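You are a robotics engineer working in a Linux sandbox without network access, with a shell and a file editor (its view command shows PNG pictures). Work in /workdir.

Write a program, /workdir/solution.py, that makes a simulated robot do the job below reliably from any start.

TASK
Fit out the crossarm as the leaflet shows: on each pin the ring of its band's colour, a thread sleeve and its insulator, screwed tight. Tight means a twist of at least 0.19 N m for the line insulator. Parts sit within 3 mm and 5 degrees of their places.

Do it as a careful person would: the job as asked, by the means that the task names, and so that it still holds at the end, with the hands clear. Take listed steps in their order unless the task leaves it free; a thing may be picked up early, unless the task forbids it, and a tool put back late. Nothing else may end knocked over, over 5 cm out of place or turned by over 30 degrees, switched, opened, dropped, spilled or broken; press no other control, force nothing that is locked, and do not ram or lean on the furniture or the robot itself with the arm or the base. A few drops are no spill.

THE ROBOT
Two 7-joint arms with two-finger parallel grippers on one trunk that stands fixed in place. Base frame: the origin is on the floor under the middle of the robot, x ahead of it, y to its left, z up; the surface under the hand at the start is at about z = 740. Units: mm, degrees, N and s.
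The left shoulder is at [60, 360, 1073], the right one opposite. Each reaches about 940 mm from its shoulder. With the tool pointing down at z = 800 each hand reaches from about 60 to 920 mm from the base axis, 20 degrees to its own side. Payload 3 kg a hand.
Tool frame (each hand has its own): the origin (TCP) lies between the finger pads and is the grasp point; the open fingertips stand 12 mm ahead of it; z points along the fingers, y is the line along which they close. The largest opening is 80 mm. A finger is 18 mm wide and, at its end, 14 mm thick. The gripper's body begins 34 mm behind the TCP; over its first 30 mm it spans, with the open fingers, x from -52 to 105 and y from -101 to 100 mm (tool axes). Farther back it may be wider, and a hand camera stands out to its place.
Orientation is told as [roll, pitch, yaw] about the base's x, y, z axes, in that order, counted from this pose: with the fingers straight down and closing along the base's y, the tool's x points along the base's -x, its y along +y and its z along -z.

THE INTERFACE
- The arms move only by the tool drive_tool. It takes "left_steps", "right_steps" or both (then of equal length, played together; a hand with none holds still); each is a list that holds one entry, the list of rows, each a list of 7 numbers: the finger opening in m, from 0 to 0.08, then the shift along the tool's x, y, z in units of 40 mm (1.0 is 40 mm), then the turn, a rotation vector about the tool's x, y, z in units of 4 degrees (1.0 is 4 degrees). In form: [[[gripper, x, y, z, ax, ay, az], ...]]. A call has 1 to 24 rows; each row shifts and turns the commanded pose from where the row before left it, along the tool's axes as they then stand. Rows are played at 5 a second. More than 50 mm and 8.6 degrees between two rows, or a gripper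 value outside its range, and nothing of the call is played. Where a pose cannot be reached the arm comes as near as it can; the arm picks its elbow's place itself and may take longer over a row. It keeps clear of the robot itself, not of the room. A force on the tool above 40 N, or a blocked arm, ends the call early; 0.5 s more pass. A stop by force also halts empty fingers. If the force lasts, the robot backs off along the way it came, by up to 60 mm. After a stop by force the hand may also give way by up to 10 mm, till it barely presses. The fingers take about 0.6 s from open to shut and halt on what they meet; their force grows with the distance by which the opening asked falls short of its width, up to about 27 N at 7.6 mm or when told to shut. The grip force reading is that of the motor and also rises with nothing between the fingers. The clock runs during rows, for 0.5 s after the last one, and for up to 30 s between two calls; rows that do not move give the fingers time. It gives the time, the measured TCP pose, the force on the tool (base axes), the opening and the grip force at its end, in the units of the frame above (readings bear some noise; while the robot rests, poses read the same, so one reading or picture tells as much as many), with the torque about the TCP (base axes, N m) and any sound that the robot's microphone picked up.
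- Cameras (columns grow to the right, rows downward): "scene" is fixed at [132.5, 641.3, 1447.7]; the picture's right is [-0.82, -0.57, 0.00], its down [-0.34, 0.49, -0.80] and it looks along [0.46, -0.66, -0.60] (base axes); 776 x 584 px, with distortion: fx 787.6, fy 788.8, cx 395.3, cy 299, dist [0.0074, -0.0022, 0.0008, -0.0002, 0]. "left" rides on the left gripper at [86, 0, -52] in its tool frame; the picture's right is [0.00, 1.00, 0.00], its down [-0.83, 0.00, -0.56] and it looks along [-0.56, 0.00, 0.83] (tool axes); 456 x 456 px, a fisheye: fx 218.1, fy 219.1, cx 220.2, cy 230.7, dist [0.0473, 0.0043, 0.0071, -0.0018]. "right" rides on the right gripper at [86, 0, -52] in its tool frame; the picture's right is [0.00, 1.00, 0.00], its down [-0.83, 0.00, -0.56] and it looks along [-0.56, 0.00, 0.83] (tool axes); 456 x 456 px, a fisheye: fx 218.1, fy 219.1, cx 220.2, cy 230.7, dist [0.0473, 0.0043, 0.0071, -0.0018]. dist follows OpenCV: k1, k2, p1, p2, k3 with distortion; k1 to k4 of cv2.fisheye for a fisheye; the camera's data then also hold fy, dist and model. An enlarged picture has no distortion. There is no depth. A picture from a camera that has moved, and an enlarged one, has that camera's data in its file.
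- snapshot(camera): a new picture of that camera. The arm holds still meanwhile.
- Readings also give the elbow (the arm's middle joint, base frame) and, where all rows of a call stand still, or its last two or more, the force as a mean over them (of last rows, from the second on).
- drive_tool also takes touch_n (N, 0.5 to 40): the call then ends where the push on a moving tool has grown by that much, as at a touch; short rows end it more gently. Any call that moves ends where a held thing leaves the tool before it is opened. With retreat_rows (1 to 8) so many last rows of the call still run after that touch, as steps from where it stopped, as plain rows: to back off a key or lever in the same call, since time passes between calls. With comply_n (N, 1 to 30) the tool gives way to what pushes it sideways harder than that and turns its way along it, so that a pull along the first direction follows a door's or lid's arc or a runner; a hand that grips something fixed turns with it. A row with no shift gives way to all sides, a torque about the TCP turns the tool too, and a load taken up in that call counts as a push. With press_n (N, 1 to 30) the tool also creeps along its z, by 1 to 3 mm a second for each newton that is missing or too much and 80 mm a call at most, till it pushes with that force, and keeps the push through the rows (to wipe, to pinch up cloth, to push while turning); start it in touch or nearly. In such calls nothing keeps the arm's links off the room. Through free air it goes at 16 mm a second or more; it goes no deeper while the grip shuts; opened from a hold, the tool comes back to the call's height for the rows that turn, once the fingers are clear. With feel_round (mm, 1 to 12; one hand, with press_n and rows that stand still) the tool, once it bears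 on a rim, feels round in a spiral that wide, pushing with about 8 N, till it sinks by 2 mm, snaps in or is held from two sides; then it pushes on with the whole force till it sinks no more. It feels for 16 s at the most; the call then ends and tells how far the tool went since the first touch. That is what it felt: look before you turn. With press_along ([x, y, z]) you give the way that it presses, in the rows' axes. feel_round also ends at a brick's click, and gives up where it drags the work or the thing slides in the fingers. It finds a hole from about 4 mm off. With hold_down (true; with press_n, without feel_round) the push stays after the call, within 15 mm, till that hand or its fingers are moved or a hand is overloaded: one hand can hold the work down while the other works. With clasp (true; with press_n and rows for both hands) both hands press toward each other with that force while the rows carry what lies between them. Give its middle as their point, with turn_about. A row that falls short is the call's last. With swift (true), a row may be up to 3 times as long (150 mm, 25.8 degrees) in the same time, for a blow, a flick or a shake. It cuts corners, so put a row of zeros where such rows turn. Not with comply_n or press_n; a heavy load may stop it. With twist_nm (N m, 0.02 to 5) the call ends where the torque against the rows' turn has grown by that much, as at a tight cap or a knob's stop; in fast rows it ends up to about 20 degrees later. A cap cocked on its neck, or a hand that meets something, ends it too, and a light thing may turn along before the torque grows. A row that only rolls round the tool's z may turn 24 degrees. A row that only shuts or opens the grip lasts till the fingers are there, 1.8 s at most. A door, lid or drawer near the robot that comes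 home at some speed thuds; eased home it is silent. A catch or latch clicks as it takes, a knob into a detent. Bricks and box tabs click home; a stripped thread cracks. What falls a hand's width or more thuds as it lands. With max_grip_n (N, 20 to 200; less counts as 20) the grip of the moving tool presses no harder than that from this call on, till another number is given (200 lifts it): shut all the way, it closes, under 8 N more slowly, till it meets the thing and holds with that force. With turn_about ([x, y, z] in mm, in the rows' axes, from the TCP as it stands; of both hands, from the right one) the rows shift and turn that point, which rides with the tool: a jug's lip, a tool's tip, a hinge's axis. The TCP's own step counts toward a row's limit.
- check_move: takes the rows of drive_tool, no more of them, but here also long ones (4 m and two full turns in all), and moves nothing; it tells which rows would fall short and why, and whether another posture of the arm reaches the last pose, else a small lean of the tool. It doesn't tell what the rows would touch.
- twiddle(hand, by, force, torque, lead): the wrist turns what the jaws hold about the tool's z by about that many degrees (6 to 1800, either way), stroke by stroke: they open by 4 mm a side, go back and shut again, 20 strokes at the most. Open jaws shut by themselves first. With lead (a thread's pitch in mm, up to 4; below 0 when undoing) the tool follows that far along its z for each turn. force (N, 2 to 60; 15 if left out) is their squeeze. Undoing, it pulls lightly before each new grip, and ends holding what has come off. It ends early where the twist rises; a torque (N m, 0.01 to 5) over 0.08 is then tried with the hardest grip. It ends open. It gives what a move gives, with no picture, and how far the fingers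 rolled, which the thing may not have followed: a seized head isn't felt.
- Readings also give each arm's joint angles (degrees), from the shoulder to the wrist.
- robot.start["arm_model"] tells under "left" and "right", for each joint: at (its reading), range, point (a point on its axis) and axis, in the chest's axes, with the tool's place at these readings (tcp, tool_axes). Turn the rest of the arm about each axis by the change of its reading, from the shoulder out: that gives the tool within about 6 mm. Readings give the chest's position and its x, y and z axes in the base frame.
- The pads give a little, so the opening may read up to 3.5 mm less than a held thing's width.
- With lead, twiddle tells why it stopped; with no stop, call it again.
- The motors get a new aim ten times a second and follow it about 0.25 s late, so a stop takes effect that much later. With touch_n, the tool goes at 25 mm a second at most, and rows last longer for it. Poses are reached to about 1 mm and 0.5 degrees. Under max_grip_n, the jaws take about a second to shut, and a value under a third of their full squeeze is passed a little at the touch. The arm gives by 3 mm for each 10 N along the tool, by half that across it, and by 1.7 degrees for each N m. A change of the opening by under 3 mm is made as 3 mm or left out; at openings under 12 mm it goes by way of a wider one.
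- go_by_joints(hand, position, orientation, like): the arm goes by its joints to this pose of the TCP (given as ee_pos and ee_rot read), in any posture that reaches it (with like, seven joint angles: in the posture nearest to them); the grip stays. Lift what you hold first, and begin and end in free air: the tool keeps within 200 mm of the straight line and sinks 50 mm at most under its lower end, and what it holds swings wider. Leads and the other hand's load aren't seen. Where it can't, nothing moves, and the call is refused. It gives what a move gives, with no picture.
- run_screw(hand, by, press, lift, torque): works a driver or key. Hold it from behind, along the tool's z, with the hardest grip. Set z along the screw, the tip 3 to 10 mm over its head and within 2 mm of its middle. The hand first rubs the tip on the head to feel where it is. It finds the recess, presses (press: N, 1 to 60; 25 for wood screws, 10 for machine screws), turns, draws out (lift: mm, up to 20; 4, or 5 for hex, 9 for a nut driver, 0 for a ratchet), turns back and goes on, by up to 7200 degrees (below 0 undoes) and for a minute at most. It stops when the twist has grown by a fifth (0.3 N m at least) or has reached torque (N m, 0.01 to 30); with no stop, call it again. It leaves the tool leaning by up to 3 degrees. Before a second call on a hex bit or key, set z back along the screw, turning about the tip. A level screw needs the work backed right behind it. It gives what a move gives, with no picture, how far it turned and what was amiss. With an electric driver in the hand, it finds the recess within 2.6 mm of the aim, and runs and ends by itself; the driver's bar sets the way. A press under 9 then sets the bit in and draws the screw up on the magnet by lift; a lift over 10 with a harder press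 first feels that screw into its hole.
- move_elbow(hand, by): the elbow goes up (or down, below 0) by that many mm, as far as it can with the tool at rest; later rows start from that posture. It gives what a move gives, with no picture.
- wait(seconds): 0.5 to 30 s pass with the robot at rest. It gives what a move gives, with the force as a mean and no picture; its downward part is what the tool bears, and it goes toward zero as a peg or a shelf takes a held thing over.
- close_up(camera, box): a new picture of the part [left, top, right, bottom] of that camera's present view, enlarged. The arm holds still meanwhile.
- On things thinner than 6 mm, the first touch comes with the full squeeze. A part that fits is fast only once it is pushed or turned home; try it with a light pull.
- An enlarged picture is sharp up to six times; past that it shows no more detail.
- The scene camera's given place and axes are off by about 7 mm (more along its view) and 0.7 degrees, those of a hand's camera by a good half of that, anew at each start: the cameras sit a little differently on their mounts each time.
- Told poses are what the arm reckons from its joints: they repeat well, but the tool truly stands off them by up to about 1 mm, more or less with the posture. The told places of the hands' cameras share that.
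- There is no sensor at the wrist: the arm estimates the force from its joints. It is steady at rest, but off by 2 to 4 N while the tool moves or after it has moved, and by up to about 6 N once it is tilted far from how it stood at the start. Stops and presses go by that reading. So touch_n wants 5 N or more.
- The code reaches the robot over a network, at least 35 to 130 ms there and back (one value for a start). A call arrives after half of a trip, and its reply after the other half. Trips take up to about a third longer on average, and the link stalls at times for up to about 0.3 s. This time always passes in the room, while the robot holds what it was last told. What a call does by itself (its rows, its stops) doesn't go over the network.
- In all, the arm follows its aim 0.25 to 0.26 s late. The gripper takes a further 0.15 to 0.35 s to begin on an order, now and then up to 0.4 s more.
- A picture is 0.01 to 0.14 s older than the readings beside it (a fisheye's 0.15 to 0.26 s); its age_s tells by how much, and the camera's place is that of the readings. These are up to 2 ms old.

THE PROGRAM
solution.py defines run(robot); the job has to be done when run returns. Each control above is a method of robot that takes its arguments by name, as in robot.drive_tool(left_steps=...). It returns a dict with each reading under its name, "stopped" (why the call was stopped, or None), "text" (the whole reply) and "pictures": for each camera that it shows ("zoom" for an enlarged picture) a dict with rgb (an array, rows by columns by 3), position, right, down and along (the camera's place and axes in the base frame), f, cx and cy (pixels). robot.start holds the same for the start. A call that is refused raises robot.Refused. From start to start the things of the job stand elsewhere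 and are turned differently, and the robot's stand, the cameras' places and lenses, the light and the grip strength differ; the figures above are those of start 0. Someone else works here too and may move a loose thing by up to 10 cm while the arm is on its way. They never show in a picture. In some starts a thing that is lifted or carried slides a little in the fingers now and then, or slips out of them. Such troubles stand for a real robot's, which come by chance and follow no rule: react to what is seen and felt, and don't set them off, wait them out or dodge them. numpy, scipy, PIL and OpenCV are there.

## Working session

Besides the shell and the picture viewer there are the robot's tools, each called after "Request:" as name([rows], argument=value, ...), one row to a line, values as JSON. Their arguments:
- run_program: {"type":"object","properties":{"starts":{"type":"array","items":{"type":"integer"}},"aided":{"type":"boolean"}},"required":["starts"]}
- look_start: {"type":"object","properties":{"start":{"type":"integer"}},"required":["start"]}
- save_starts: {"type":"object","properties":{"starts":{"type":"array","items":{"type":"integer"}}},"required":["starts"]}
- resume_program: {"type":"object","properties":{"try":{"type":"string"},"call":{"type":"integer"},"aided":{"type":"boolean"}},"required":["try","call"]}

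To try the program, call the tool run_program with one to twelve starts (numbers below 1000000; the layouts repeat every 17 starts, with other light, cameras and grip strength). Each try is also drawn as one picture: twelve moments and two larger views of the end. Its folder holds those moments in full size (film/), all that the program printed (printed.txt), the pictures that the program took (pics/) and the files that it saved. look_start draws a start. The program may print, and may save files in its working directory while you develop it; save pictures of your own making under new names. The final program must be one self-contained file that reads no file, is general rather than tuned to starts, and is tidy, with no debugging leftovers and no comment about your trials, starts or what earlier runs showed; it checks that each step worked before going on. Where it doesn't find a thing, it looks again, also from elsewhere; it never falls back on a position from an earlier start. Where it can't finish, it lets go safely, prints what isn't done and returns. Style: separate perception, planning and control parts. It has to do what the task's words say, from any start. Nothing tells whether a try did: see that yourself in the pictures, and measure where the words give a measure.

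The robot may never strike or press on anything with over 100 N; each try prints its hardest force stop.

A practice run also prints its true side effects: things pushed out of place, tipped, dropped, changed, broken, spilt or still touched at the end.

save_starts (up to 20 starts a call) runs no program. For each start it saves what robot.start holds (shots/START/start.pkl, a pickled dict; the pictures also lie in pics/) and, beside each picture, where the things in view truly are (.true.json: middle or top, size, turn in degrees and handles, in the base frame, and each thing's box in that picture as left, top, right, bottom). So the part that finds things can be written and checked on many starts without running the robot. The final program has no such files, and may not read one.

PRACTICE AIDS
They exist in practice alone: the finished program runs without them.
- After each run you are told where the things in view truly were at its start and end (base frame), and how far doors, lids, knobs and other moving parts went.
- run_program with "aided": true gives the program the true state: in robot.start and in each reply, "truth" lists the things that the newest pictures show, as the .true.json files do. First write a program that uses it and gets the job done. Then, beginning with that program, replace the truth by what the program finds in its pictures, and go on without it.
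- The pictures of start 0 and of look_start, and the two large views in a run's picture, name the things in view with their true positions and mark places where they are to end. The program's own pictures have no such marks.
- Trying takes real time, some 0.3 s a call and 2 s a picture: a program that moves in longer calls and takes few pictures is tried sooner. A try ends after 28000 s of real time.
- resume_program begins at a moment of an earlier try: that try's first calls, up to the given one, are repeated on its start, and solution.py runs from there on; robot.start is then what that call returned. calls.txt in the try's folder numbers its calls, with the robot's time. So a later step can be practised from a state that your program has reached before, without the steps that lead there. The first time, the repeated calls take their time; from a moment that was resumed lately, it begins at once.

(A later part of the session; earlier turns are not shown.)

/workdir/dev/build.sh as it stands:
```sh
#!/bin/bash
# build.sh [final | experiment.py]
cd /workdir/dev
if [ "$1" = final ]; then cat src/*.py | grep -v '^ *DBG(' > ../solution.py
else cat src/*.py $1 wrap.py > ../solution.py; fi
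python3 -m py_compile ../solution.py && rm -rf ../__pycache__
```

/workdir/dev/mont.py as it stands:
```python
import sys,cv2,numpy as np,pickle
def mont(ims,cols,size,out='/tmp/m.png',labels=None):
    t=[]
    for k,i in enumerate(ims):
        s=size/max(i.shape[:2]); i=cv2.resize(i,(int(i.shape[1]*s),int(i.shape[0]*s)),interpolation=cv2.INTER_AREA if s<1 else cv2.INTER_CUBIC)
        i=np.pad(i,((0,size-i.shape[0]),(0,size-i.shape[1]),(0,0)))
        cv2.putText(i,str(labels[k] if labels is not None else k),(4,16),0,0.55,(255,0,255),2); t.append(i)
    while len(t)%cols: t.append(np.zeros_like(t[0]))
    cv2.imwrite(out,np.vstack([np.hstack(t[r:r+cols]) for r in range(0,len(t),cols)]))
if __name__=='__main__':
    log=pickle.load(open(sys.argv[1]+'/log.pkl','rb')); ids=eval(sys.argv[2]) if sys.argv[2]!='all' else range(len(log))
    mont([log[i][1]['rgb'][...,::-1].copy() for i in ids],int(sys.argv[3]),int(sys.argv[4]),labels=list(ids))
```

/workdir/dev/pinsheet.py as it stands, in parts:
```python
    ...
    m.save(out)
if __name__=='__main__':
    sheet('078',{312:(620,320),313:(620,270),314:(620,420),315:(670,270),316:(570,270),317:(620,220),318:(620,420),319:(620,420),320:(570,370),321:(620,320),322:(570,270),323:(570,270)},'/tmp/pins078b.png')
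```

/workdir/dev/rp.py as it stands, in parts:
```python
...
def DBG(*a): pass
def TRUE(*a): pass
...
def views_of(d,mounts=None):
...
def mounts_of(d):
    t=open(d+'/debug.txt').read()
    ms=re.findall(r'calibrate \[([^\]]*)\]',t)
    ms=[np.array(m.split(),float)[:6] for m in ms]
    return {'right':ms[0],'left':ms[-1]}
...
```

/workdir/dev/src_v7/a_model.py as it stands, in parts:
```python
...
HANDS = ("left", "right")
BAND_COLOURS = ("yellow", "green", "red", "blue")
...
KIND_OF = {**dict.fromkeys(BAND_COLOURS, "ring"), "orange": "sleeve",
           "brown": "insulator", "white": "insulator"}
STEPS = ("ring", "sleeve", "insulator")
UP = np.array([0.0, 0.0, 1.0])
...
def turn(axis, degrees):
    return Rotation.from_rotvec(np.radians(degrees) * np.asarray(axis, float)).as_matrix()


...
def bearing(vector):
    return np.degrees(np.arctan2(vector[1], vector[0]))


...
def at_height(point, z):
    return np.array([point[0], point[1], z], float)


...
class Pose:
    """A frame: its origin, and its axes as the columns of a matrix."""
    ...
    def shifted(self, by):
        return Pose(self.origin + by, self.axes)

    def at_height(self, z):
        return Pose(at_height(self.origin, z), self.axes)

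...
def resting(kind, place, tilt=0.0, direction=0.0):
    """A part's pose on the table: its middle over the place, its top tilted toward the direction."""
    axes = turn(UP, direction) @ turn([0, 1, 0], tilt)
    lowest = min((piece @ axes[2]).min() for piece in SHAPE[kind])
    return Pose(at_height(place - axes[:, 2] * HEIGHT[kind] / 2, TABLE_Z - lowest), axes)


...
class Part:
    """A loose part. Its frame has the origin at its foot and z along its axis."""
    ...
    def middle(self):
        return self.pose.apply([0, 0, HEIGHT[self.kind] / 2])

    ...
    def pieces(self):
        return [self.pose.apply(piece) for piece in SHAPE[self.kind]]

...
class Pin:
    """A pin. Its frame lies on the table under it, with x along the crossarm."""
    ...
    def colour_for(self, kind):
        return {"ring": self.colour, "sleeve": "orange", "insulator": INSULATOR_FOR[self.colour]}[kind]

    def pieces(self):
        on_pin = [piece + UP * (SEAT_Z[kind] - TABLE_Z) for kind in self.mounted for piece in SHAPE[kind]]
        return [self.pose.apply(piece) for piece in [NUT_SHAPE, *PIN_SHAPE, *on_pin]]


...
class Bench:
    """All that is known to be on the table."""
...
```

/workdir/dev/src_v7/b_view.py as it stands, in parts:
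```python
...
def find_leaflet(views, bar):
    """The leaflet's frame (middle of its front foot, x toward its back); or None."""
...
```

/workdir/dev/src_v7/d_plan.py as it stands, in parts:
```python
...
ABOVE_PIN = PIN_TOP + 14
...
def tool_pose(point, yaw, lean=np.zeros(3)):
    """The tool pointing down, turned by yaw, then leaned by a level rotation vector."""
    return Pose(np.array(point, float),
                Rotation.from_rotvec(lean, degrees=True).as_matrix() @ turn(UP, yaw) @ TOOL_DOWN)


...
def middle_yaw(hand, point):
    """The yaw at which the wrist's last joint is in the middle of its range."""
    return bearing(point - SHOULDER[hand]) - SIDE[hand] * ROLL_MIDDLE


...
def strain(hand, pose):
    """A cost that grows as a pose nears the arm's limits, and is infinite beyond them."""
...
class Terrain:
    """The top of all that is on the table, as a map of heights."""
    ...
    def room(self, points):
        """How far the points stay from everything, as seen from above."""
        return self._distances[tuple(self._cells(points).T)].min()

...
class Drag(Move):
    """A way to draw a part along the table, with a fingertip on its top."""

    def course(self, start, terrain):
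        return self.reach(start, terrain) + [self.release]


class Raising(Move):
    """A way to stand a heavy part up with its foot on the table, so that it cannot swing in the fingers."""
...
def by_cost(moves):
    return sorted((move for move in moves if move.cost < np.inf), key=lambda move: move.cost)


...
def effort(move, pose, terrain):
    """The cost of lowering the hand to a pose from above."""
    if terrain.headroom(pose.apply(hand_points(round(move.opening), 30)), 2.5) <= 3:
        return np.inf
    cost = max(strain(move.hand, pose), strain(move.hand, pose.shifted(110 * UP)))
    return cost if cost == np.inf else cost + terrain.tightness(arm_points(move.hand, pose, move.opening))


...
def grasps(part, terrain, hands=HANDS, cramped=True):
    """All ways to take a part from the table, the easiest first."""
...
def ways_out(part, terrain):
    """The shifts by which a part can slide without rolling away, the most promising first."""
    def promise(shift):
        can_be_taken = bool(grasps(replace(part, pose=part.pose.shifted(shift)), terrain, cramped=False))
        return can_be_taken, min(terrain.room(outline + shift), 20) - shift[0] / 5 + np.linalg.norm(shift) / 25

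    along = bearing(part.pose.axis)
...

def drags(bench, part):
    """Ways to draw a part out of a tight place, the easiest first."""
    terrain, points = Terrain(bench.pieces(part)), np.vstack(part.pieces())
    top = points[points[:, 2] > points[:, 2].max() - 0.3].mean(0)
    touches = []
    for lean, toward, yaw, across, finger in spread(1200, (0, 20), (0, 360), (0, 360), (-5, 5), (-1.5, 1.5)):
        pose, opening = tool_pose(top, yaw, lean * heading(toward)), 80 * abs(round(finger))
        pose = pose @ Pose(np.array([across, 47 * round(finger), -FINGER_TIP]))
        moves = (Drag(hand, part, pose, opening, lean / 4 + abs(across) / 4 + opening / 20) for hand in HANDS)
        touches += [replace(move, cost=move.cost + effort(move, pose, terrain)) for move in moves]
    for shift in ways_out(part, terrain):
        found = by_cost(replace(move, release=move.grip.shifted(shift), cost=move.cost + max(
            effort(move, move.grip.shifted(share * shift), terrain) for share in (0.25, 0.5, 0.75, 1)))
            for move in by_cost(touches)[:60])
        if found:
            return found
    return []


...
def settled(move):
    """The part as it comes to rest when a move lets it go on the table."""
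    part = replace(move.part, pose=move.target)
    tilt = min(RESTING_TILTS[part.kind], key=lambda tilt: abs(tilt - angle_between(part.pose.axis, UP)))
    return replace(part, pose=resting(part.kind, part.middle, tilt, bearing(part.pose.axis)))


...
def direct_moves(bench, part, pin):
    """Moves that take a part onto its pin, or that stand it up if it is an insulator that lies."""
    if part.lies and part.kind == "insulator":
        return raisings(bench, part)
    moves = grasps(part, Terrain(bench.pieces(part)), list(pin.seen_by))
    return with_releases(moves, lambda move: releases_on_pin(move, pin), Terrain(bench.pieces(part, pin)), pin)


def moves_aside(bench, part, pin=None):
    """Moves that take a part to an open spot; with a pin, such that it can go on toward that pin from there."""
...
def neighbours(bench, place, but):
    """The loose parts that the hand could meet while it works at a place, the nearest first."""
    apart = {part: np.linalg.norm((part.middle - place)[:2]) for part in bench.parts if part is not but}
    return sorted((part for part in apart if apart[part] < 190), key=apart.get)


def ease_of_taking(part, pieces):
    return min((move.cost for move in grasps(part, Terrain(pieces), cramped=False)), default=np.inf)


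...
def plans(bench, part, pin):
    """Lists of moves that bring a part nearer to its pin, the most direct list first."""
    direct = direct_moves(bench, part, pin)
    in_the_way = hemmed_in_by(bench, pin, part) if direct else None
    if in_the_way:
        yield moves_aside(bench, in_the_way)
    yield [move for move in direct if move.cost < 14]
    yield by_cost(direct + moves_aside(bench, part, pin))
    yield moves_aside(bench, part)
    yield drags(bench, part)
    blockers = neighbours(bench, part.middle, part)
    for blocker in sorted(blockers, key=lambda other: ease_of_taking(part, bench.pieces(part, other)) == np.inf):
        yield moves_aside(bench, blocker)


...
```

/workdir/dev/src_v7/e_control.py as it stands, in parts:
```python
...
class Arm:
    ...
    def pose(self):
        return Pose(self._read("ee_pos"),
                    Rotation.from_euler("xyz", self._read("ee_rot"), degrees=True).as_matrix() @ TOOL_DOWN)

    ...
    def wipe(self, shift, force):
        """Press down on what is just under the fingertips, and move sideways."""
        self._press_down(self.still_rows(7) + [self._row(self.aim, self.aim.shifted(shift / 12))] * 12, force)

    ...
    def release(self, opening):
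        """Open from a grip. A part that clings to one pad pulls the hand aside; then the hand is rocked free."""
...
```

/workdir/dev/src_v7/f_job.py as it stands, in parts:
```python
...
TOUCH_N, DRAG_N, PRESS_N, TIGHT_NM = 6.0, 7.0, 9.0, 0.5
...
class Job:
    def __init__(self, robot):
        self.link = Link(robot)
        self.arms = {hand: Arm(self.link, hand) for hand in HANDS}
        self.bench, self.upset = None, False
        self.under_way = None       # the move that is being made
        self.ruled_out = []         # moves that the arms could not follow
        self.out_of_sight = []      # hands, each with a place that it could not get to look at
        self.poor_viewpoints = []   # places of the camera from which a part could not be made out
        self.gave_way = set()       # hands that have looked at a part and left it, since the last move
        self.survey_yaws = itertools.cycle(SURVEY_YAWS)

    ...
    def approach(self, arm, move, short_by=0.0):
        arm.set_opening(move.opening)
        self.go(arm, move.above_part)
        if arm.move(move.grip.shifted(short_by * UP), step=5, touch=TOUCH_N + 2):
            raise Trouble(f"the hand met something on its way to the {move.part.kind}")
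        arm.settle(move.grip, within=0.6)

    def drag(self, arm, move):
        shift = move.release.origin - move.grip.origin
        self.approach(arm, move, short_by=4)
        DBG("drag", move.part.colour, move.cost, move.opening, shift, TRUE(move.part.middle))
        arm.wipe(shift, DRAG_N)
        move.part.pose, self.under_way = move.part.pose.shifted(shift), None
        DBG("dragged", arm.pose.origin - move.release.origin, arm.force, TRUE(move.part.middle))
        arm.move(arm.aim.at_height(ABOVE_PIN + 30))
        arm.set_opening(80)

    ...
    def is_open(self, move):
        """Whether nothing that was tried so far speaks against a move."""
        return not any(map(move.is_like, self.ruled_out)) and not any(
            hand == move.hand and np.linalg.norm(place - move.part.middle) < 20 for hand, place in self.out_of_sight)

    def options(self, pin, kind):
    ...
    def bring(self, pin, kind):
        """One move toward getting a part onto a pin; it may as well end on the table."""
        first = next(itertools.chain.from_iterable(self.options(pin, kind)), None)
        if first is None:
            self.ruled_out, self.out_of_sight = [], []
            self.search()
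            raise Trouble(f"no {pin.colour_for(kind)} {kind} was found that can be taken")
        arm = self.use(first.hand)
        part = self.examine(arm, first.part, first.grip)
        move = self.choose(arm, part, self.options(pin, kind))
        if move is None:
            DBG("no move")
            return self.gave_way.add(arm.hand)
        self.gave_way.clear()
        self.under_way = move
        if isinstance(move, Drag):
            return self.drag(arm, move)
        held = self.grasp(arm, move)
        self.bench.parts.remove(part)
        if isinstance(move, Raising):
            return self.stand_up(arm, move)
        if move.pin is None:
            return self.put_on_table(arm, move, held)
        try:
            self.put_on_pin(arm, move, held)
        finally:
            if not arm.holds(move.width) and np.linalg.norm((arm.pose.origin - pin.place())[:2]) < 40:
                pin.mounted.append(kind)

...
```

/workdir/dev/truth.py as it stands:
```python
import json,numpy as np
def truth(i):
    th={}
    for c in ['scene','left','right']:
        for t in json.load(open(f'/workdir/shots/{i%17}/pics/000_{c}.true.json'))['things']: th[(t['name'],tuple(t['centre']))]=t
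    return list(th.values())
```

```bash
cd /workdir; head -22 runs/084_start331/debug.txt | cut -c1-520; sed -n '/def find_leaflet/,/^def [a-z_]*(/p' dev/src/*.py | head -60; cat dev/src/c_parts.py | sed -n '1,95p'
```

```text
[30] calibrate [ 1.64 -1.7  -2.95  0.22  0.01 -0.3  -0.37  0.45  1.76  0.72  0.52] 0.82
[56] calibrate [-2.    1.88 -1.59  0.26 -0.16  0.17 -0.28 -0.23  4.5  -0.49  3.64 -0.46
  2.36 -0.63  1.1 ] 0.76
[56] parts [('brown', [418.0, -170.0], 0.73), ('brown', [715.0, 37.0], 0.68), ('brown', [780.0, 496.0], 0.56), ('white', [714.0, 246.0], 0.58), ('orange', [551.0, -109.0], 0.83), ('orange', [390.0, -31.0], 0.82), ('orange', [580.0, 10.0], 0.81), ('orange', [559.0, 205.0], 0.79), ('yellow', [686.0, 149.0], 0.77), ('green', [473.0, 161.0], 0.78), ('red', [563.0, 412.0], 0.77), ('blue', [406.0, 54.0], 0.81)]
[60] examine yellow [-1.9  -2.02  0.  ] [688.38 151.16 748.  ] 1.0 T:[-0.4, -1.2, 0.0]/0
[64] drag yellow 9.5 0 [-12.5  -21.65   0.  ] T:[-0.4, -1.2, 0.0]/0
[65] dragged [0.69 0.46 1.59] [-0.9  2.3  5.1] T:[0.1, -0.5, 0.0]/0
[71] examine yellow [-0.9  -0.59  0.  ] [676.77 130.1  748.  ] 1.0 T:[-0.8, -1.1, 0.0]/0
[77] drag yellow 12.49 0 [43.3 25.   0. ] T:[-0.8, -1.1, 0.0]/0
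[78] dragged [ 0.29 -2.52  2.9 ] [-2.  -0.7  8.5] T:[-1.1, -3.1, 1.0]/4
[85] examine yellow [0.29 2.26 0.  ] [719.78 152.84 748.  ] 1.0 T:[-0.8, -0.8, 0.0]/0
[90] pick left yellow 8.38 34.8 [0.13 0.12 1.23] 9 9 pin cramped T:[0.2, 0.2, 0.0]/0
[92] fit held 0.79 0.8
[92] hold yellow 1.0 [0. 0. 0.] 0  T:[0.5, 0.4, 0.5]/0 0
[93] lowered ring 1.0 [-0.7  0.4  0.9]
[97] ring step 1.18 799.5
[97] on pin ring 1.5 T:[-0.4, -0.5, 0.0]/0
[101] examine green [ 0.6  -0.56  0.  ] [474.38 161.23 748.  ] 1.0 T:[-0.4, -0.2, 0.0]/0
[107] pick left green 0.02 34.8 [-0.18 -0.03  1.1 ] 0 0 pin  T:[-0.4, -0.2, 0.0]/0
[109] fit held 0.79 0.8
[109] hold green 1.0 [0. 0. 0.] 0  T:[-0.3, -0.3, 0.0]/0 0
[111] lowered ring 0.0 [-1.1 -1.   0.4]
def find_leaflet(views, bar):
    """The leaflet's frame (middle of its front foot, x toward its back); or None."""
    away = bar.axes[:, 1] * np.sign(bar.axes[0, 1])
    across = np.linspace(-1, 1, 15) * (LEAFLET_HALF_WIDTH - 6)
    paper = np.array([(LEAFLET_LEAN * z / LEAFLET_HEIGHT, y, z) for z in (6, 14, 45) for y in across])
    around = np.array([(x, y, 0) for x in (-7, -16) for y in across]
                      + [(x, side * (LEAFLET_HALF_WIDTH + gap), 0)
                         for x in (-4, 4) for side in (-1, 1) for gap in (6, 14, 22)])
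    facing = [view for view in views if np.linalg.norm((view.camera.origin - bar.origin)[:2]) < 300]
    centre, best = np.array([230.0, 0, 0]), 0.0
    for spans, steps in (((140, 220, 16), (8, 20, 4)), ((8, 20, 4), (2, 4, 1))):
        tries = centre + np.array(list(itertools.product(
            *[np.arange(-span, span + 1, step) for span, step in zip(spans, steps)])))
        origins = bar.origin + tries[:, :1] * away + tries[:, 1:2] * bar.axes[:, 0]
        axes = Rotation.from_euler("z", bearing(away) + tries[:, 2:], degrees=True).as_matrix()
        score, count = np.zeros(len(tries)), np.zeros(len(tries))
        for view in facing:
            white, seen = view.share("white", origins[:, None] + paper @ axes.transpose(0, 2, 1))
            beside, _ = view.share("white", origins[:, None] + around @ axes.transpose(0, 2, 1))
            score += seen * (white - beside)
            count += seen
        score /= np.maximum(count, 1.0)
        k = score.argmax()
        centre, best, pose = tries[k], score[k], Pose(origins[k], axes[k])
    return pose if best > 0.35 else None


def outline(view, pose, shape, count=90):
def contrast(view, part, hidden):
    """How well a part's colour ends at its outline, and which share of that outline is visible."""
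    points, normals = outline(view, part.pose, SHAPE[part.kind], 40)
    pixels, depth = view.project(part.pose.apply(points)), max(2.5 * view.pixels_per_mm(part.middle), 1.5)
    inner, outer = pixels - depth * normals, pixels + depth * normals
    visible = view.shows(inner, hidden) & view.shows(outer, hidden)
    if not visible.any():
        return 0.0, 0.0
    looks = view.looks_like(part.colour)
    return (sample(looks, inner) - sample(looks, outer))[visible].mean(), visible.sum() / max(len(visible), 40)


def spot_part(view, colour, place, hidden):
    """The standing part near a place that fits a wide view best."""
    kind = KIND_OF[colour]
    part = Part(colour, resting(kind, place))
    points, normals = outline(view, part.pose, SHAPE[kind], 40)
    scale = view.pixels_per_mm(part.middle)
    shift = best_shift(view, view.project(part.pose.apply(points)), normals, colour,
                       (0.5 * RADIUS[kind] + 3) * scale, max(2.5 * scale, 1.5), hidden)
    part.pose = resting(kind, view.on_level(view.project(part.middle) + shift, part.middle[2]))
    sharp, visible = contrast(view, part, hidden)
    part.quality = sharp * min(visible / 0.8, 1) * np.interp(scale, (0.3, 0.6, 1.2), (0.5, 0.9, 1))
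    return part


def note_parts(bench, view):
    """Bring the bench's list of loose parts up to date with a wide view."""
    hidden, cell = view.silhouette(bench.fixed_pieces(), grow=3), 3.0
    for kind in STEPS[::-1]:
        grid = level_grid(np.arange(200, 1000, cell), np.arange(-720, 720, cell), TABLE_Z + HEIGHT[kind] / 2)
        pixels, size = view.project(grid), 2 * int(0.8 * RADIUS[kind] / cell) + 1
        usable = view.shows(pixels, hidden) & (np.linalg.norm(grid - view.camera.origin, axis=-1) < 620)
        covered = []
        for colour in (colour for colour in KIND_OF if KIND_OF[colour] == kind):
            seen = sample(view.looks_like(colour), pixels) * usable
            score = cv2.blur(seen, (size, size)) - cv2.blur(seen, (4 * size + 1, 4 * size + 1))
            found = [spot_part(view, colour, place, hidden) for place, _ in peaks(score, grid, 6, 0.25, size)]
            known = [part for part in bench.parts if part.colour == colour]
            for part in known:
                sharp, visible = contrast(view, part, hidden)
                if visible > 0.7 and view.pixels_per_mm(part.middle) > 0.5:
                    part.quality = min(part.quality, sharp + 0.1)
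            kept = []
            for part in sorted(found + known, key=lambda part: -part.quality):
                if part.quality > 0.2 and all(np.linalg.norm(part.middle - other.middle) > 1.7 * RADIUS[kind]
                                              for other in kept):
                    kept.append(part)
            kept = kept[:bench.still_loose(colour)]
            bench.parts = [part for part in bench.parts if part not in known] + kept
            covered += [piece for part in kept for piece in part.pieces()]
        if kind == "insulator":
            hidden = hidden | view.silhouette(covered, grow=1)


def fit_part(looks, colour, placed, spread, search):
    """Fit a part to close views, given as (view, hidden). placed(unknowns) is its pose."""
    shape, unknowns = SHAPE[KIND_OF[colour]], np.zeros(len(spread))

    def misses(unknowns):
        pose = placed(unknowns)
        return np.concatenate([edges.misses(pose) for edges in traced])

    for reach, shift, slack in ((3, search, 1.0), (3, 0, 0.6), (1.5, 0, 0.4)):
        pose = placed(unknowns)
        traced = [trace(view, pose, *outline(view, pose, shape), reach, colour, hidden, shift)
                  for view, hidden in looks]
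        unknowns = fit(misses, np.array(spread, float), unknowns, slack)
    tolerance = 0.5 + RADIUS[KIND_OF[colour]] / 60
    agree = (np.abs(misses(unknowns)) < tolerance).sum() / max(sum(edges.sought for edges in traced), 35 * len(looks))
    return Part(colour, placed(unknowns), agree)


def is_reversed(views, sleeve):
    """Whether a sleeve's open end is where its flat top is taken to be: the shade steps at the bore's rim."""
    def facing(view):
        return unit(view.camera.origin - sleeve.middle) @ sleeve.pose.axis

    def shade(radius):
        circles = lathe([(radius, HEIGHT["sleeve"] * sees_top)], 36) + play
        return np.log(sample(view.smooth, view.project(sleeve.pose.apply(circles)))[..., 0] + 6)

    view = max(views, key=lambda view: abs(facing(view)))
    sees_top = facing(view) > 0
    play = level_grid(*[np.linspace(-1, 1, 5)] * 2, 0).reshape(-1, 1, 3)
    step = np.median(np.abs(shade(SLEEVE_BORE + 0.7) - shade(SLEEVE_BORE - 0.7)), axis=1).max()
    DBG("bore", facing(view), round(float(step * 100), 1))
    return (step > 0.09) == sees_top


def fit_resting(looks, part, tilts, leaning=False):
    """The pose on the table that fits close views of a part best: with one of these tilts, or leaning near one."""
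    def fit_from(tilt, direction):
        return fit_part(looks, part.colour, lambda change: resting(
            part.kind, part.middle + at_height(change, 0), tilt + leaning * change[3], direction + change[2]),
```

```bash
cd /workdir/dev; cat > t80.py <<'E'
from rp import *
d='/workdir/runs/084_start331'
V=views_of(d,mounts_of(d))
sv=[v for i,v in V.items() if i<19]
def bench331(leaf):
    pins=[Pin(c,Pose(np.array([620,420-200*i,740.]),turn(UP,-90))) for i,c in enumerate(BAND_COLOURS)]
    for p in pins: p.seen_by={h:p.pose for h in HANDS}
    del pins[0].seen_by['right']
    b=Bench(pins); b.leaflet=leaf
    for c,xy in [('brown', [418.0, -170.0]), ('brown', [715.0, 37.0]), ('brown', [780.0, 496.0]), ('white', [714.0, 246.0]), ('orange', [551.0, -109.0]), ('orange', [390.0, -31.0]), ('orange', [580.0, 10.0]), ('orange', [559.0, 205.0]), ('green', [473.0, 161.0]), ('red', [563.0, 412.0]), ('blue', [406.0, 54.0])]:
        b.parts.append(Part(c,resting(KIND_OF[c],np.array([*xy,0.]))))
    return b
if __name__=='__main__':
    b=bench331(None); leaf=find_leaflet(sv,b.bar); print(leaf.origin,bearing(leaf.axes[:,0]))
    for xy in [(688,151),(677,130),(677,155),(700,150),(720,153),(740,150)]:
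        b=bench331(leaf); r=Part('yellow',resting('ring',np.array([*xy,0.]))); b.parts.append(r)
        T=Terrain(b.pieces(r)); t=time.time()
        g0=grasps(r,T,cramped=False); g=grasps(r,T); dm=direct_moves(b,r,b.pins[0]); ma=moves_aside(b,r)
        print(xy,'usual',[(m.hand[0],round(m.cost,1)) for m in g0[:2]],'all',[(m.hand[0],round(m.cost,1)) for m in g[:3]],'direct',[round(m.cost,1) for m in dm[:2]],'aside',[round(m.cost,1) for m in ma[:2]],'%.1fs'%(time.time()-t))
        w=ways_out(r,T); print('   ways',[(s[:2].round().tolist(),bool(grasps(replace(r,pose=r.pose.shifted(s)),T,cramped=False))) for s in w[:5]])
        print('   blockers',[(o.colour,o.middle[:2].tolist(),round(ease_of_taking(r,b.pieces(r,o)),1),len(moves_aside(b,o))) for o in neighbours(b,r.middle,r)[:4]])
E
python3 t80.py
```

```text
[808. 196. 740.] -0.9999999999999873
(688, 151) usual [] all [] direct [] aside [] 1.5s
   ways [([50.0, 0.0], True), ([-13.0, -22.0], False), ([-12.0, 22.0], False), ([-0.0, -25.0], False), ([13.0, -22.0], False)]
   blockers [('white', [714.0, 246.0], np.float64(6.8), 588), ('brown', [715.0, 37.0], np.float64(14.4), 648), ('orange', [559.0, 205.0], inf, 462), ('orange', [580.0, 10.0], inf, 114)]
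(677, 130) usual [] all [] direct [] aside [] 1.5s
   ways [([43.0, 25.0], True), ([-13.0, -22.0], True), ([-12.0, 22.0], True), ([0.0, 25.0], False), ([-0.0, -25.0], False)]
   blockers [('brown', [715.0, 37.0], inf, 648), ('white', [714.0, 246.0], inf, 588), ('orange', [559.0, 205.0], inf, 462), ('orange', [580.0, 10.0], inf, 114)]
(677, 155) usual [] all [] direct [] aside [] 1.4s
   ways [([43.0, -25.0], True), ([50.0, 0.0], True), ([-13.0, -22.0], True), ([-0.0, -50.0], False), ([-0.0, -25.0], False)]
   blockers [('white', [714.0, 246.0], inf, 588), ('brown', [715.0, 37.0], inf, 648), ('orange', [559.0, 205.0], inf, 462), ('orange', [580.0, 10.0], inf, 114)]
(700, 150) usual [] all [] direct [] aside [] 1.6s
   ways [([43.0, -25.0], True), ([43.0, 25.0], True), ([-22.0, 12.0], False), ([-22.0, -13.0], False), ([-25.0, -43.0], False)]
   blockers [('white', [714.0, 246.0], np.float64(3.9), 588), ('brown', [715.0, 37.0], np.float64(5.9), 648), ('orange', [559.0, 205.0], inf, 462), ('orange', [580.0, 10.0], inf, 114)]
(720, 153) usual [('l', np.float64(10.1))] all [('l', np.float64(9.7)), ('l', np.float64(9.7)), ('l', np.float64(10.1))] direct [np.float64(10.0), np.float64(10.0)] aside [np.float64(10.1), np.float64(10.1)] 2.4s
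   ways [([-0.0, -25.0], True), ([13.0, -22.0], True), ([25.0, -43.0], True), ([22.0, -13.0], True), ([22.0, 12.0], True)]
   blockers [('white', [714.0, 246.0], np.float64(1.7), 588), ('brown', [715.0, 37.0], np.float64(2.8), 648), ('orange', [559.0, 205.0], np.float64(10.1), 462)]
(740, 150) usual [('l', np.float64(10.9)), ('l', np.float64(11.2))] all [('l', np.float64(9.7)), ('l', np.float64(10.0)), ('l', np.float64(10.1))] direct [np.float64(10.1), np.float64(10.1)] aside [np.float64(10.6), np.float64(10.7)] 2.8s
   ways [([-22.0, -13.0], True), ([-0.0, -25.0], True), ([-12.0, 22.0], True), ([13.0, 22.0], True), ([0.0, 25.0], True)]
   blockers [('white', [714.0, 246.0], np.float64(1.6), 588), ('brown', [715.0, 37.0], np.float64(0.8), 648), ('orange', [559.0, 205.0], np.float64(10.9), 462)]
```

```bash
cd /workdir/dev; python3 - <<'E'
p='src/d_plan.py'; s=open(p).read()
def rep(a,b):
    global s
    assert s.count(a)==1,a
    s=s.replace(a,b)
rep('''    """A way to draw a part along the table, with a fingertip on its top."""

''','''    """A way to draw a part along the table, with a fingertip on its top."""

    @property
    def shift(self):
        return self.release.origin - self.grip.origin

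''')
rep('''        can_be_taken = bool(grasps(replace(part, pose=part.pose.shifted(shift)), terrain, cramped=False))
        return can_be_taken, min(terrain.room(outline + shift), 20) - shift[0] / 5 + np.linalg.norm(shift) / 25
''','''        return min(terrain.room(outline + shift), 20) - shift[0] / 5 + np.linalg.norm(shift) / 25
''')
rep('''def drags(bench, part):
    """Ways to draw a part out of a tight place, the easiest first."""
''','''def drags(bench, part, freeing):
    """For each way out a list of drags, the easiest first: those after which the part can be taken, or the others."""
''')
rep('''        found = by_cost(replace(move, release=move.grip.shifted(shift), cost=move.cost + max(
            effort(move, move.grip.shifted(share * shift), terrain) for share in (0.25, 0.5, 0.75, 1)))
            for move in by_cost(touches)[:60])
        if found:
            return found
    return []
''','''        if freeing == bool(grasps(replace(part, pose=part.pose.shifted(shift)), terrain, cramped=False)):
            yield by_cost(replace(move, release=move.grip.shifted(shift), cost=move.cost + max(
                effort(move, move.grip.shifted(share * shift), terrain) for share in (0.25, 0.5, 0.75, 1)))
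                for move in by_cost(touches)[:60])
''')
rep('''    yield drags(bench, part)
    blockers = neighbours(bench, part.middle, part)
    for blocker in sorted(blockers, key=lambda other: ease_of_taking(part, bench.pieces(part, other)) == np.inf):
        yield moves_aside(bench, blocker)
''','''    for freeing in (True, False):
        yield from drags(bench, part, freeing)
        for blocker in neighbours(bench, part.middle, part):
            if freeing == (ease_of_taking(part, bench.pieces(part, blocker)) < np.inf):
                yield moves_aside(bench, blocker)
''')
open(p,'w').write(s)
p='src/f_job.py'; s=open(p).read()
rep('''        self.poor_viewpoints = []''','''        self.dragged_from = []      # places that no part is drawn back to
        self.poor_viewpoints = []''')
rep('''        shift = move.release.origin - move.grip.origin
        self.approach(arm, move, short_by=4)
        DBG("drag", move.part.colour, move.cost, move.opening, shift, TRUE(move.part.middle))
        arm.wipe(shift, DRAG_N)
        move.part.pose, self.under_way = move.part.pose.shifted(shift), None
''','''        self.approach(arm, move, short_by=4)
        DBG("drag", move.part.colour, move.cost, move.opening, move.shift, TRUE(move.part.middle))
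        arm.wipe(move.shift, DRAG_N)
        self.dragged_from.append(move.part.middle)
        move.part.pose, self.under_way = move.part.pose.shifted(move.shift), None
''')
rep('''        return not any(map(move.is_like, self.ruled_out)) and not any(
            hand == move.hand and np.linalg.norm(place - move.part.middle) < 20 for hand, place in self.out_of_sight)
''','''        start = move.part.middle
        unseen = any(hand == move.hand and np.linalg.norm(place - start) < 20 for hand, place in self.out_of_sight)
        goes_back = isinstance(move, Drag) and any(np.linalg.norm(start + move.shift - place) < 15
                                                   for place in self.dragged_from)
        return not (unseen or goes_back or any(map(move.is_like, self.ruled_out)))
''')
rep('''            self.ruled_out, self.out_of_sight = [], []''','''            self.ruled_out, self.out_of_sight, self.dragged_from = [], [], []''')
open(p,'w').write(s)
E
cat t76.py; nproc
```

```text
from rp import *
import rp
from t74 import wrist_angles
from multiprocessing import Pool
rows=pickle.load(open('joints.pkl','rb'))
e=[]
for d,i,h,p,R,q,oor,st,el in rows[::40]:
    P=Pose(p,R); r=wrist_of(h,P)-SHOULDER[h]
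    if np.linalg.norm(r)<700: f,u,s=wrist_angles(h,P); e.append(wrist_bend(r,P)-np.degrees(np.arctan2(u,f)))
print(np.abs(e).max())
def case(seed):
    rng=np.random.default_rng(seed); out=[]
    x0,y0=rng.choice([570,620,670]),rng.choice([170,220,270,320,370,420])
    kind=['sleeve','sleeve','ring','insulator'][seed%4]
    pins=[Pin(c,Pose(np.array([x0,y0-200*i,740.]),turn(UP,-90))) for i,c in enumerate(BAND_COLOURS)]
    k=rng.integers(4); step=STEPS.index(kind)
    for j,p in enumerate(pins):
        p.seen_by={h:p.pose for h in HANDS if strain(h,tool_pose(at_height(p.place(),ABOVE_PIN+90),middle_yaw(h,p.place())))<np.inf}
        p.mounted=list(STEPS[:step+(j<k)]); p.done=list(p.mounted)
    b=Bench(pins); b.leaflet=Pose(np.array([x0+196,y0-300,740.]))
    pin=pins[k]
    while True:
        place=np.array([x0+rng.uniform(-220,130),pin.place()[1]+rng.uniform(-200,200),0])
        part=Part(pin.colour_for(kind),resting(kind,place,RESTING_TILTS[kind][1],rng.uniform(0,360)))
        if Terrain(b.pieces()).room(np.vstack(part.pieces()))>4: break
    for limit in ((-179,-178),(-35,-5)):
        rp.WRIST_BENDS=limit; b.parts=[replace(part)]; hist=[]
        for n in range(5):
            q=b.parts[0]
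            m=next(itertools.chain.from_iterable(plans(b,q,pin)),None)
            if m is None: hist.append('NONE'); break
            hist.append('%s%s%.0f/%.0f'%(m.hand[0],type(m).__name__[0] if not m.pin else 'P',*[wrist_bend(wrist_of(m.hand,x)-SHOULDER[m.hand],x) for x in (m.grip,m.release)]))
            if m.pin: break
            b.parts=[replace(q,pose=q.pose.shifted(m.release.origin-m.grip.origin)) if isinstance(m,Drag) else settled(m)]
        out.append(hist)
    return seed,kind,place.round()[:2].tolist(),out
if __name__=='__main__':
    R=Pool(os.cpu_count()).map(case,range(160))
    for j in (0,1): print('ok',sum('P' in r[3][j][-1] for r in R),'moves',sum(len(r[3][j]) for r in R))
    for r in R:
        if len(r[3][0])!=len(r[3][1]) or 'P' not in r[3][1][-1]: print(r)
2
```

```bash
cd /workdir/dev; cat > t81.py <<'E'
import sys,glob,os,time
def DBG(*a): pass
def TRUE(*a): pass
for f in sorted(glob.glob('/workdir/dev/%s/*.py'%sys.argv[1])): exec(compile(open(f).read(),f,'exec'))
from multiprocessing import Pool
def make(seed):
    rng=np.random.default_rng(seed)
    x0,y0=(620,420) if seed<12 else (rng.choice([570,620,670]),rng.choice([220,270,320,370,420]))
    kind='ring' if seed<12 else ['ring','sleeve'][seed%2]
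    pins=[Pin(c,Pose(np.array([x0,y0-200*i,740.]),turn(UP,-90))) for i,c in enumerate(BAND_COLOURS)]
    k=0 if seed<12 else rng.integers(4); step=STEPS.index(kind)
    for j,p in enumerate(pins):
        p.seen_by={h:p.pose for h in HANDS if strain(h,tool_pose(at_height(p.place(),ABOVE_PIN+90),middle_yaw(h,p.place())))<np.inf}
        p.mounted=list(STEPS[:step+(j<k)]); p.done=list(p.mounted)
    b=Bench(pins); b.leaflet=Pose(np.array([x0+188,y0-224,740.]))
    add=lambda c,x,y: b.parts.append(Part(c,resting(KIND_OF[c],np.array([x,y,0.]))))
    if seed<12:
        for c,xy in [('brown',[418,-170]),('brown',[715,37]),('brown',[780,496]),('white',[714,246]),('orange',[551,-109]),('orange',[390,-31]),('orange',[580,10]),('orange',[559,205])]: add(c,*xy)
        y=140
    else:
        y=y0-300+rng.uniform(-150,200)
        add('white',x0+rng.uniform(85,120),y+rng.uniform(85,125)); add('brown',x0+rng.uniform(85,120),y-rng.uniform(85,125))
        add('brown',x0-rng.uniform(90,200),y0+30); add('brown',x0-rng.uniform(90,200),y0-620)
    while True:
        tilt=90*(seed%4==3 and seed>=12)
        part=Part(pins[k].colour_for(kind),resting(kind,np.array([x0+rng.uniform(40,110),y+rng.uniform(-30,30),0]),tilt,rng.uniform(0,360)))
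        if Terrain(b.pieces()).room(np.vstack(part.pieces()))>4: break
    b.parts.append(part)
    return b,pins[k],kind,rng
def case(seed):
    b,pin,kind,rng=make(seed); hist=[]; t=time.time(); at=b.parts[-1].middle[:2].round().tolist()
    j=Job.__new__(Job); j.bench=b; j.ruled_out=[]; j.out_of_sight=[]; j.dragged_from=[]
    want=b.parts[-1]
    for n in range(9):
        m=next(itertools.chain.from_iterable(list(filter(j.is_open,ms)) for ms in plans(b,want,pin)),None)
        if m is None: hist.append('NONE'); break
        hist.append('P' if m.pin else 'D' if isinstance(m,Drag) else 'a' if m.part is want else 'B')
        if m.pin: break
        if isinstance(m,Drag):
            j.dragged_from.append(m.part.middle); m.part.pose=m.part.pose.shifted(m.release.origin-m.grip.origin+at_height(rng.normal(0,1.5,2),0))
        else: m.part.pose=settled(m).pose
    return seed,kind,at,''.join(hist),round((time.time()-t)/len(hist),1)
if __name__=='__main__':
    R=Pool(2).map(case,range(int(sys.argv[2])),1)
    print(sys.argv[1],'ok',sum(r[3][-1]=='P' for r in R),'of',len(R),'moves',sum(len(r[3]) for r in R),'max s/move',max(r[4] for r in R))
    print(' '.join('%d:%s'%(r[0],r[3]) for r in R))
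E
export OMP_NUM_THREADS=1 OPENBLAS_NUM_THREADS=1; time python3 t81.py src_v7 48; time python3 t81.py src 48
```

```text
src_v7 ok 47 of 48 moves 83 max s/move 5.7
0:P 1:DDP 2:DP 3:P 4:P 5:P 6:DP 7:P 8:P 9:P 10:P 11:P 12:P 13:aP 14:P 15:DDaP 16:P 17:P 18:aP 19:P 20:DP 21:P 22:P 23:P 24:P 25:P 26:DP 27:DDDaP 28:P 29:DP 30:P 31:DDDDDDDDD 32:P 33:P 34:P 35:DDDaP 36:DP 37:P 38:P 39:aP 40:P 41:P 42:DP 43:DP 44:DP 45:P 46:P 47:DDP
src ok 48 of 48 moves 73 max s/move 5.8
0:P 1:BP 2:DP 3:P 4:P 5:P 6:DP 7:P 8:P 9:P 10:P 11:P 12:P 13:aP 14:P 15:BaP 16:P 17:P 18:aP 19:P 20:DP 21:P 22:P 23:P 24:P 25:P 26:DP 27:BaP 28:P 29:DP 30:P 31:DDDaP 32:P 33:P 34:P 35:BaP 36:DP 37:P 38:P 39:aP 40:P 41:P 42:DP 43:DP 44:DP 45:P 46:P 47:DDP
real	1m12.061s
user	2m12.199s
sys	0m2.393s

real	1m4.412s
user	1m56.456s
sys	0m2.588s
```

```bash
cd /workdir/dev; export OMP_NUM_THREADS=1 OPENBLAS_NUM_THREADS=1; time python3 t81.py src 240 | tr ' ' '\n' | grep -v ':P$\|:DP$\|:aP$' | tr '\n' ' '
```

```text
src ok 239 of 240 moves 446 max s/move 5.0 1:BP 15:BaP 27:BaP 31:DDDaP 35:BaP 47:DDP 51:BaP 55:DDP 59:DBDaP 63:DDDDP 64:DDP 66:BP 67:DDBaP 71:DDP 75:DDaP 83:DDBBBNONE 88:DBaP 91:DDDDBaP 95:DDDaP 96:BaP 98:DBP 99:DaP 103:DaP 106:DDP 107:DDDDBaP 110:DDDP 111:DBaP 123:DBaP 127:DDDDDaP 130:BP 131:BaP 143:DDDBaP 146:BP 147:DaP 151:BaP 156:DaP 159:DaP 163:BP 167:DBBaP 175:DDDBaP 179:DaP 180:DDP 183:DaP 187:DBaP 191:DDBaP 192:DaP 195:DDDP 215:DBaP 218:BP 219:BP 223:BP 232:DBP 235:DDBP 239:BP 
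real	6m47.104s
user	12m54.761s
sys	0m14.692s
```

```bash
cd /workdir/dev; export OMP_NUM_THREADS=1 OPENBLAS_NUM_THREADS=1; sed 's/for limit in ((-179,-178),(-35,-5)):/for limit in ((-35,-5),):/; s/out.append(hist)/out+=[hist,hist]/' t76.py > t82.py; time python3 t82.py 2>&1 | tail -8
```

```text
0.06058723800724408
ok 160 moves 277
ok 160 moves 277
real	3m1.892s
user	5m11.381s
sys	0m6.368s
```

```bash
cd /workdir/dev; export OMP_NUM_THREADS=1; for s in src_v7 src; do sed "s/^if __name__.*/print(case(83)); b,pin,_,_=make(83); print(pin.place(), list(pin.seen_by), b.parts[-1].pose.axis.round(2), b.leaflet.origin)\nif 0:/; s/range(9)/range(14)/" t81.py > /tmp/t83.py; python3 /tmp/t83.py $s; done
```

```text
(83, 'sleeve', [752.0, 40.0], 'DDDDDDDDDDDDDD', 1.6)
[ 670. -130.  740.] ['right'] [-0.92 -0.4   0.  ] [858.  46. 740.]
(83, 'sleeve', [752.0, 40.0], 'DDBBBNONE', 2.8)
[ 670. -130.  740.] ['right'] [-0.92 -0.4   0.  ] [858.  46. 740.]
```

```bash
cd /workdir/dev; cp -r src src_v8; ./build.sh && echo built
```

```text
built
```

Request:
run_program(starts=[331], aided=true)

```text
start 331: the program ran to its end; ended at 1104 s after 434 calls; force stops 0; side effects: none; picture: runs/085_start331/film.png
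truly, at the start (base frame, mm): phase ring middle [688.0, 150.0, 748.0], turned -165.0 degrees; thread sleeve middle [581.0, 8.0, 755.0], turned -94.0 degrees; phase ring middle [474.0, 161.0, 748.0], turned -84.0 degrees; thread sleeve middle [391.0, -31.0, 755.0], turned -2.0 degrees; phase ring middle [565.0, 411.0, 748.0], turned -41.0 degrees; thread sleeve middle [552.0, -109.0, 755.0], turned -90.0 degrees; phase ring middle [406.0, 55.0, 748.0], turned 23.0 degrees; thread sleeve middle [560.0, 205.0, 755.0], turned 156.0 degrees; line insulator middle [782.0, 498.0, 782.0], turned -89.0 degrees; line insulator middle [715.0, 35.0, 782.0], turned 52.0 degrees; line insulator middle [420.0, -169.0, 782.0], turned 67.0 degrees; line insulator middle [714.0, 246.0, 782.0], turned 177.0 degrees
truly, at the end (base frame, mm): phase ring middle [621.0, 220.0, 806.0], turned -91.0 degrees; phase ring middle [619.0, 20.0, 806.0], turned -121.0 degrees; thread sleeve middle [620.0, -181.0, 867.0], turned -30.0 degrees; phase ring middle [620.0, -180.0, 806.0], turned -22.0 degrees; line insulator middle [620.0, 420.0, 866.0], turned -97.0 degrees; line insulator middle [620.0, 220.0, 866.0], turned 49.0 degrees; line insulator middle [620.0, 20.0, 866.0], turned 100.0 degrees; line insulator middle [620.0, -180.0, 866.0], turned 90.0 degrees
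setback: the orange sleeve is no longer where it was
setback: the fingers did not get the insulator
done
```

```bash
cd /workdir; grep -E "\] (pick|drag |TROUBLE|no move)" runs/085_start331/debug.txt | cut -c1-130; cd dev; ./build.sh final; cp ../solution.py final_v5.py; awk 'length>120' ../solution.py; grep -n "DBG\|TRUE\|_tb\|truth\|open(" ../solution.py; diff final_v4.py final_v5.py | grep -c '^[<>]'
```

```text
[60] no move
[69] pick left white 0.08 49.9 [ 0.1  -0.53 -0.8 ] 0 0 aside  T:[-0.8, 0.3, 0.5]/0
[84] pick left yellow 9.21 34.1 [-0.04 -0.21 -0.39] 30 30 pin  T:[0.2, -0.6, 0.0]/0
[101] pick left green 0.03 34.8 [ 0.19 -0.08  0.7 ] 0 0 pin  T:[-0.3, 0.0, 0.0]/0
[116] pick left red 4.85 34.3 [ 0.03 -0.35 -0.55] 20 20 pin  T:[0.3, -0.7, 0.0]/0
[134] pick right blue 0.02 34.8 [-0.55 -0.08 -0.6 ] 0 0 pin  T:[-0.9, 0.1, 0.0]/0
[159] pick left orange 4.25 20.6 [ 0.28  0.52 -1.45] 20 20 pin  T:[-0.9, 0.5, 0.5]/0
[176] drag orange 11.52 80 [-25.   43.3   0. ] T:[0.7, -0.1, -0.5]/0
[184] TROUBLE work_on ['green', 'sleeve'] the orange sleeve is no longer where it was 
[197] no move
[207] pick right orange 0.09 20.4 [ 0.38  0.07 -0.9 ] 0 0 pin  T:[0.5, -0.3, 0.5]/0
[226] pick right orange 0.89 21.1 [ 0.1  -0.18 -0.7 ] 0 0 pin  T:[0.3, -0.4, 0.5]/0
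[250] pick right white 0.02 49.9 [-0.17 -0.22  0.5 ] 0 0 aside  T:[0.1, 0.2, 0.5]/0
[278] pick left orange 21.03 30.5 [-0.03  0.19  0.11] 30 0 aside  T:[-1.3, -0.7, -0.4]/90
[301] pick left orange 10.13 19.9 [ 0.18  0.04 -0.01] 50 40 pin  T:[0.0, -0.8, -0.4]/90
[325] pick left brown 0.01 49.2 [-0.73  0.86  0.9 ] 0 0 pin  T:[0.2, 0.9, 0.5]/0
[352] pick left brown 0.08 0.0 [-0.26 -0.09  1.  ] 0 0 pin  T:[5.0, -83.0, -0.5]/0
[352] TROUBLE work_on ['green', 'insulator'] the fingers did not get the insulator 
[365] pick left brown 1.47 49.9 [-0.31  0.23 -0.5 ] 10 10 pin  T:[-0.1, -0.7, 0.5]/0
[389] pick left brown 0.01 49.4 [-0.19  0.1  -1.  ] 0 0 pin  T:[-0.1, -0.5, 0.5]/0
[415] pick right white 0.01 49.9 [ 0.1   0.18 -0.5 ] 0 0 pin  T:[0.1, 0.5, 0.5]/0
1921:        self.under_way = next((way for way in ways if self.is_open(way)
1947:    def is_open(self, move):
46
```

```bash
cd /workdir; awk -F'[][]' '$2>=60 && $2<=302' runs/085_start331/debug.txt | grep -E "examine|drag|TROUBLE|no move|pick|hold white" | cut -c1-150 | sed -n '1,6p;13,32p'; grep -h -A2 "\] drag " runs/0[3-8]*/debug.txt | grep -A2 "drag orange" | cut -c1-130 | tail -24
```

```text
[60] examine yellow [-0.89 -1.03  0.  ] [688.03 151.04 748.  ] 1.0 T:[-0.0, -1.0, 0.0]/0
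[60] no move
[64] examine white [-1.58  0.32  0.  ] [714.8  246.73 782.5 ] 0.87 T:[-0.8, -0.7, -0.5]/0
[69] pick left white 0.08 49.9 [ 0.1  -0.53 -0.8 ] 0 0 aside  T:[-0.8, 0.3, 0.5]/0
[71] hold white 0.87 [0. 0. 0.] 0  T:[0.2, 0.5, -0.2]/0 0
[79] examine yellow [0.19 0.43 0.  ] [687.84 150.61 748.  ] 1.0 T:[0.2, -0.6, 0.0]/0
[134] pick right blue 0.02 34.8 [-0.55 -0.08 -0.6 ] 0 0 pin  T:[-0.9, 0.1, 0.0]/0
[153] examine orange [ 2.12 -0.67  0.  ] [560.89 205.54 755.5 ] 1.0 T:[-0.9, -0.5, -0.5]/0
[159] pick left orange 4.25 20.6 [ 0.28  0.52 -1.45] 20 20 pin  T:[-0.9, 0.5, 0.5]/0
[171] examine orange [ 5.23 -2.06  0.  ] [580.25   8.09 755.5 ] 0.88 T:[0.7, -0.1, -0.5]/0
[176] drag orange 11.52 80 [-25.   43.3   0. ] T:[0.7, -0.1, -0.5]/0
[177] dragged [ 0.42 -0.53 -9.93] [ 1.7 -1.  -0.2] T:[-11.3, -74.4, -4.5]/90
[184] TROUBLE work_on ['green', 'sleeve'] the orange sleeve is no longer where it was 
[191] examine orange [12.37 -6.06  0.  ] [542.06 -17.21 755.5 ] 0.43 T:[1.9, -5.8, -5.5]/90
[194] examine2 [544.47 -22.33 750.4 ] [-0.53  0.85  0.  ] 0.69 T:[-0.5, -0.7, -0.4]/90
[197] no move
[202] examine orange [ 0.01 -1.77  0.  ] [390.52 -30.67 755.5 ] 1.0 T:[0.5, -0.3, -0.5]/0
[207] pick right orange 0.09 20.4 [ 0.38  0.07 -0.9 ] 0 0 pin  T:[0.5, -0.3, 0.5]/0
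[221] examine orange [2.35 2.36 0.  ] [ 551.7  -109.62  755.5 ] 1.0 T:[0.3, 0.6, -0.5]/0
[226] pick right orange 0.89 21.1 [ 0.1  -0.18 -0.7 ] 0 0 pin  T:[0.3, -0.4, 0.5]/0
[243] examine white [ 0.26 -1.29  0.  ] [490.87 -10.18 782.5 ] 1.0 T:[0.1, 0.2, -0.5]/0
[250] pick right white 0.02 49.9 [-0.17 -0.22  0.5 ] 0 0 aside  T:[0.1, 0.2, 0.5]/0
[252] hold white 1.0 [0. 0. 0.] 0  T:[-0.6, -0.2, -0.2]/0 0
[266] examine orange [ 1.39 -4.21 -5.1 ] [543.08 -18.12 755.5 ] 0.64 T:[0.9, -4.9, -5.5]/90
[269] examine2 [545.33 -22.29 750.4 ] [-0.5   0.86  0.  ] 0.79 T:[-1.3, -0.7, -0.4]/90
[278] pick left orange 21.03 30.5 [-0.03  0.19  0.11] 30 0 aside  T:[-1.3, -0.7, -0.4]/90
[176] drag orange 11.52 80 [-25.   43.3   0. ] T:[0.7, -0.1, -0.5]/0
[177] dragged [ 0.42 -0.53 -9.93] [ 1.7 -1.  -0.2] T:[-11.3, -74.4, -4.5]/90
[184] TROUBLE work_on ['green', 'sleeve'] the orange sleeve is no longer where it was 
```

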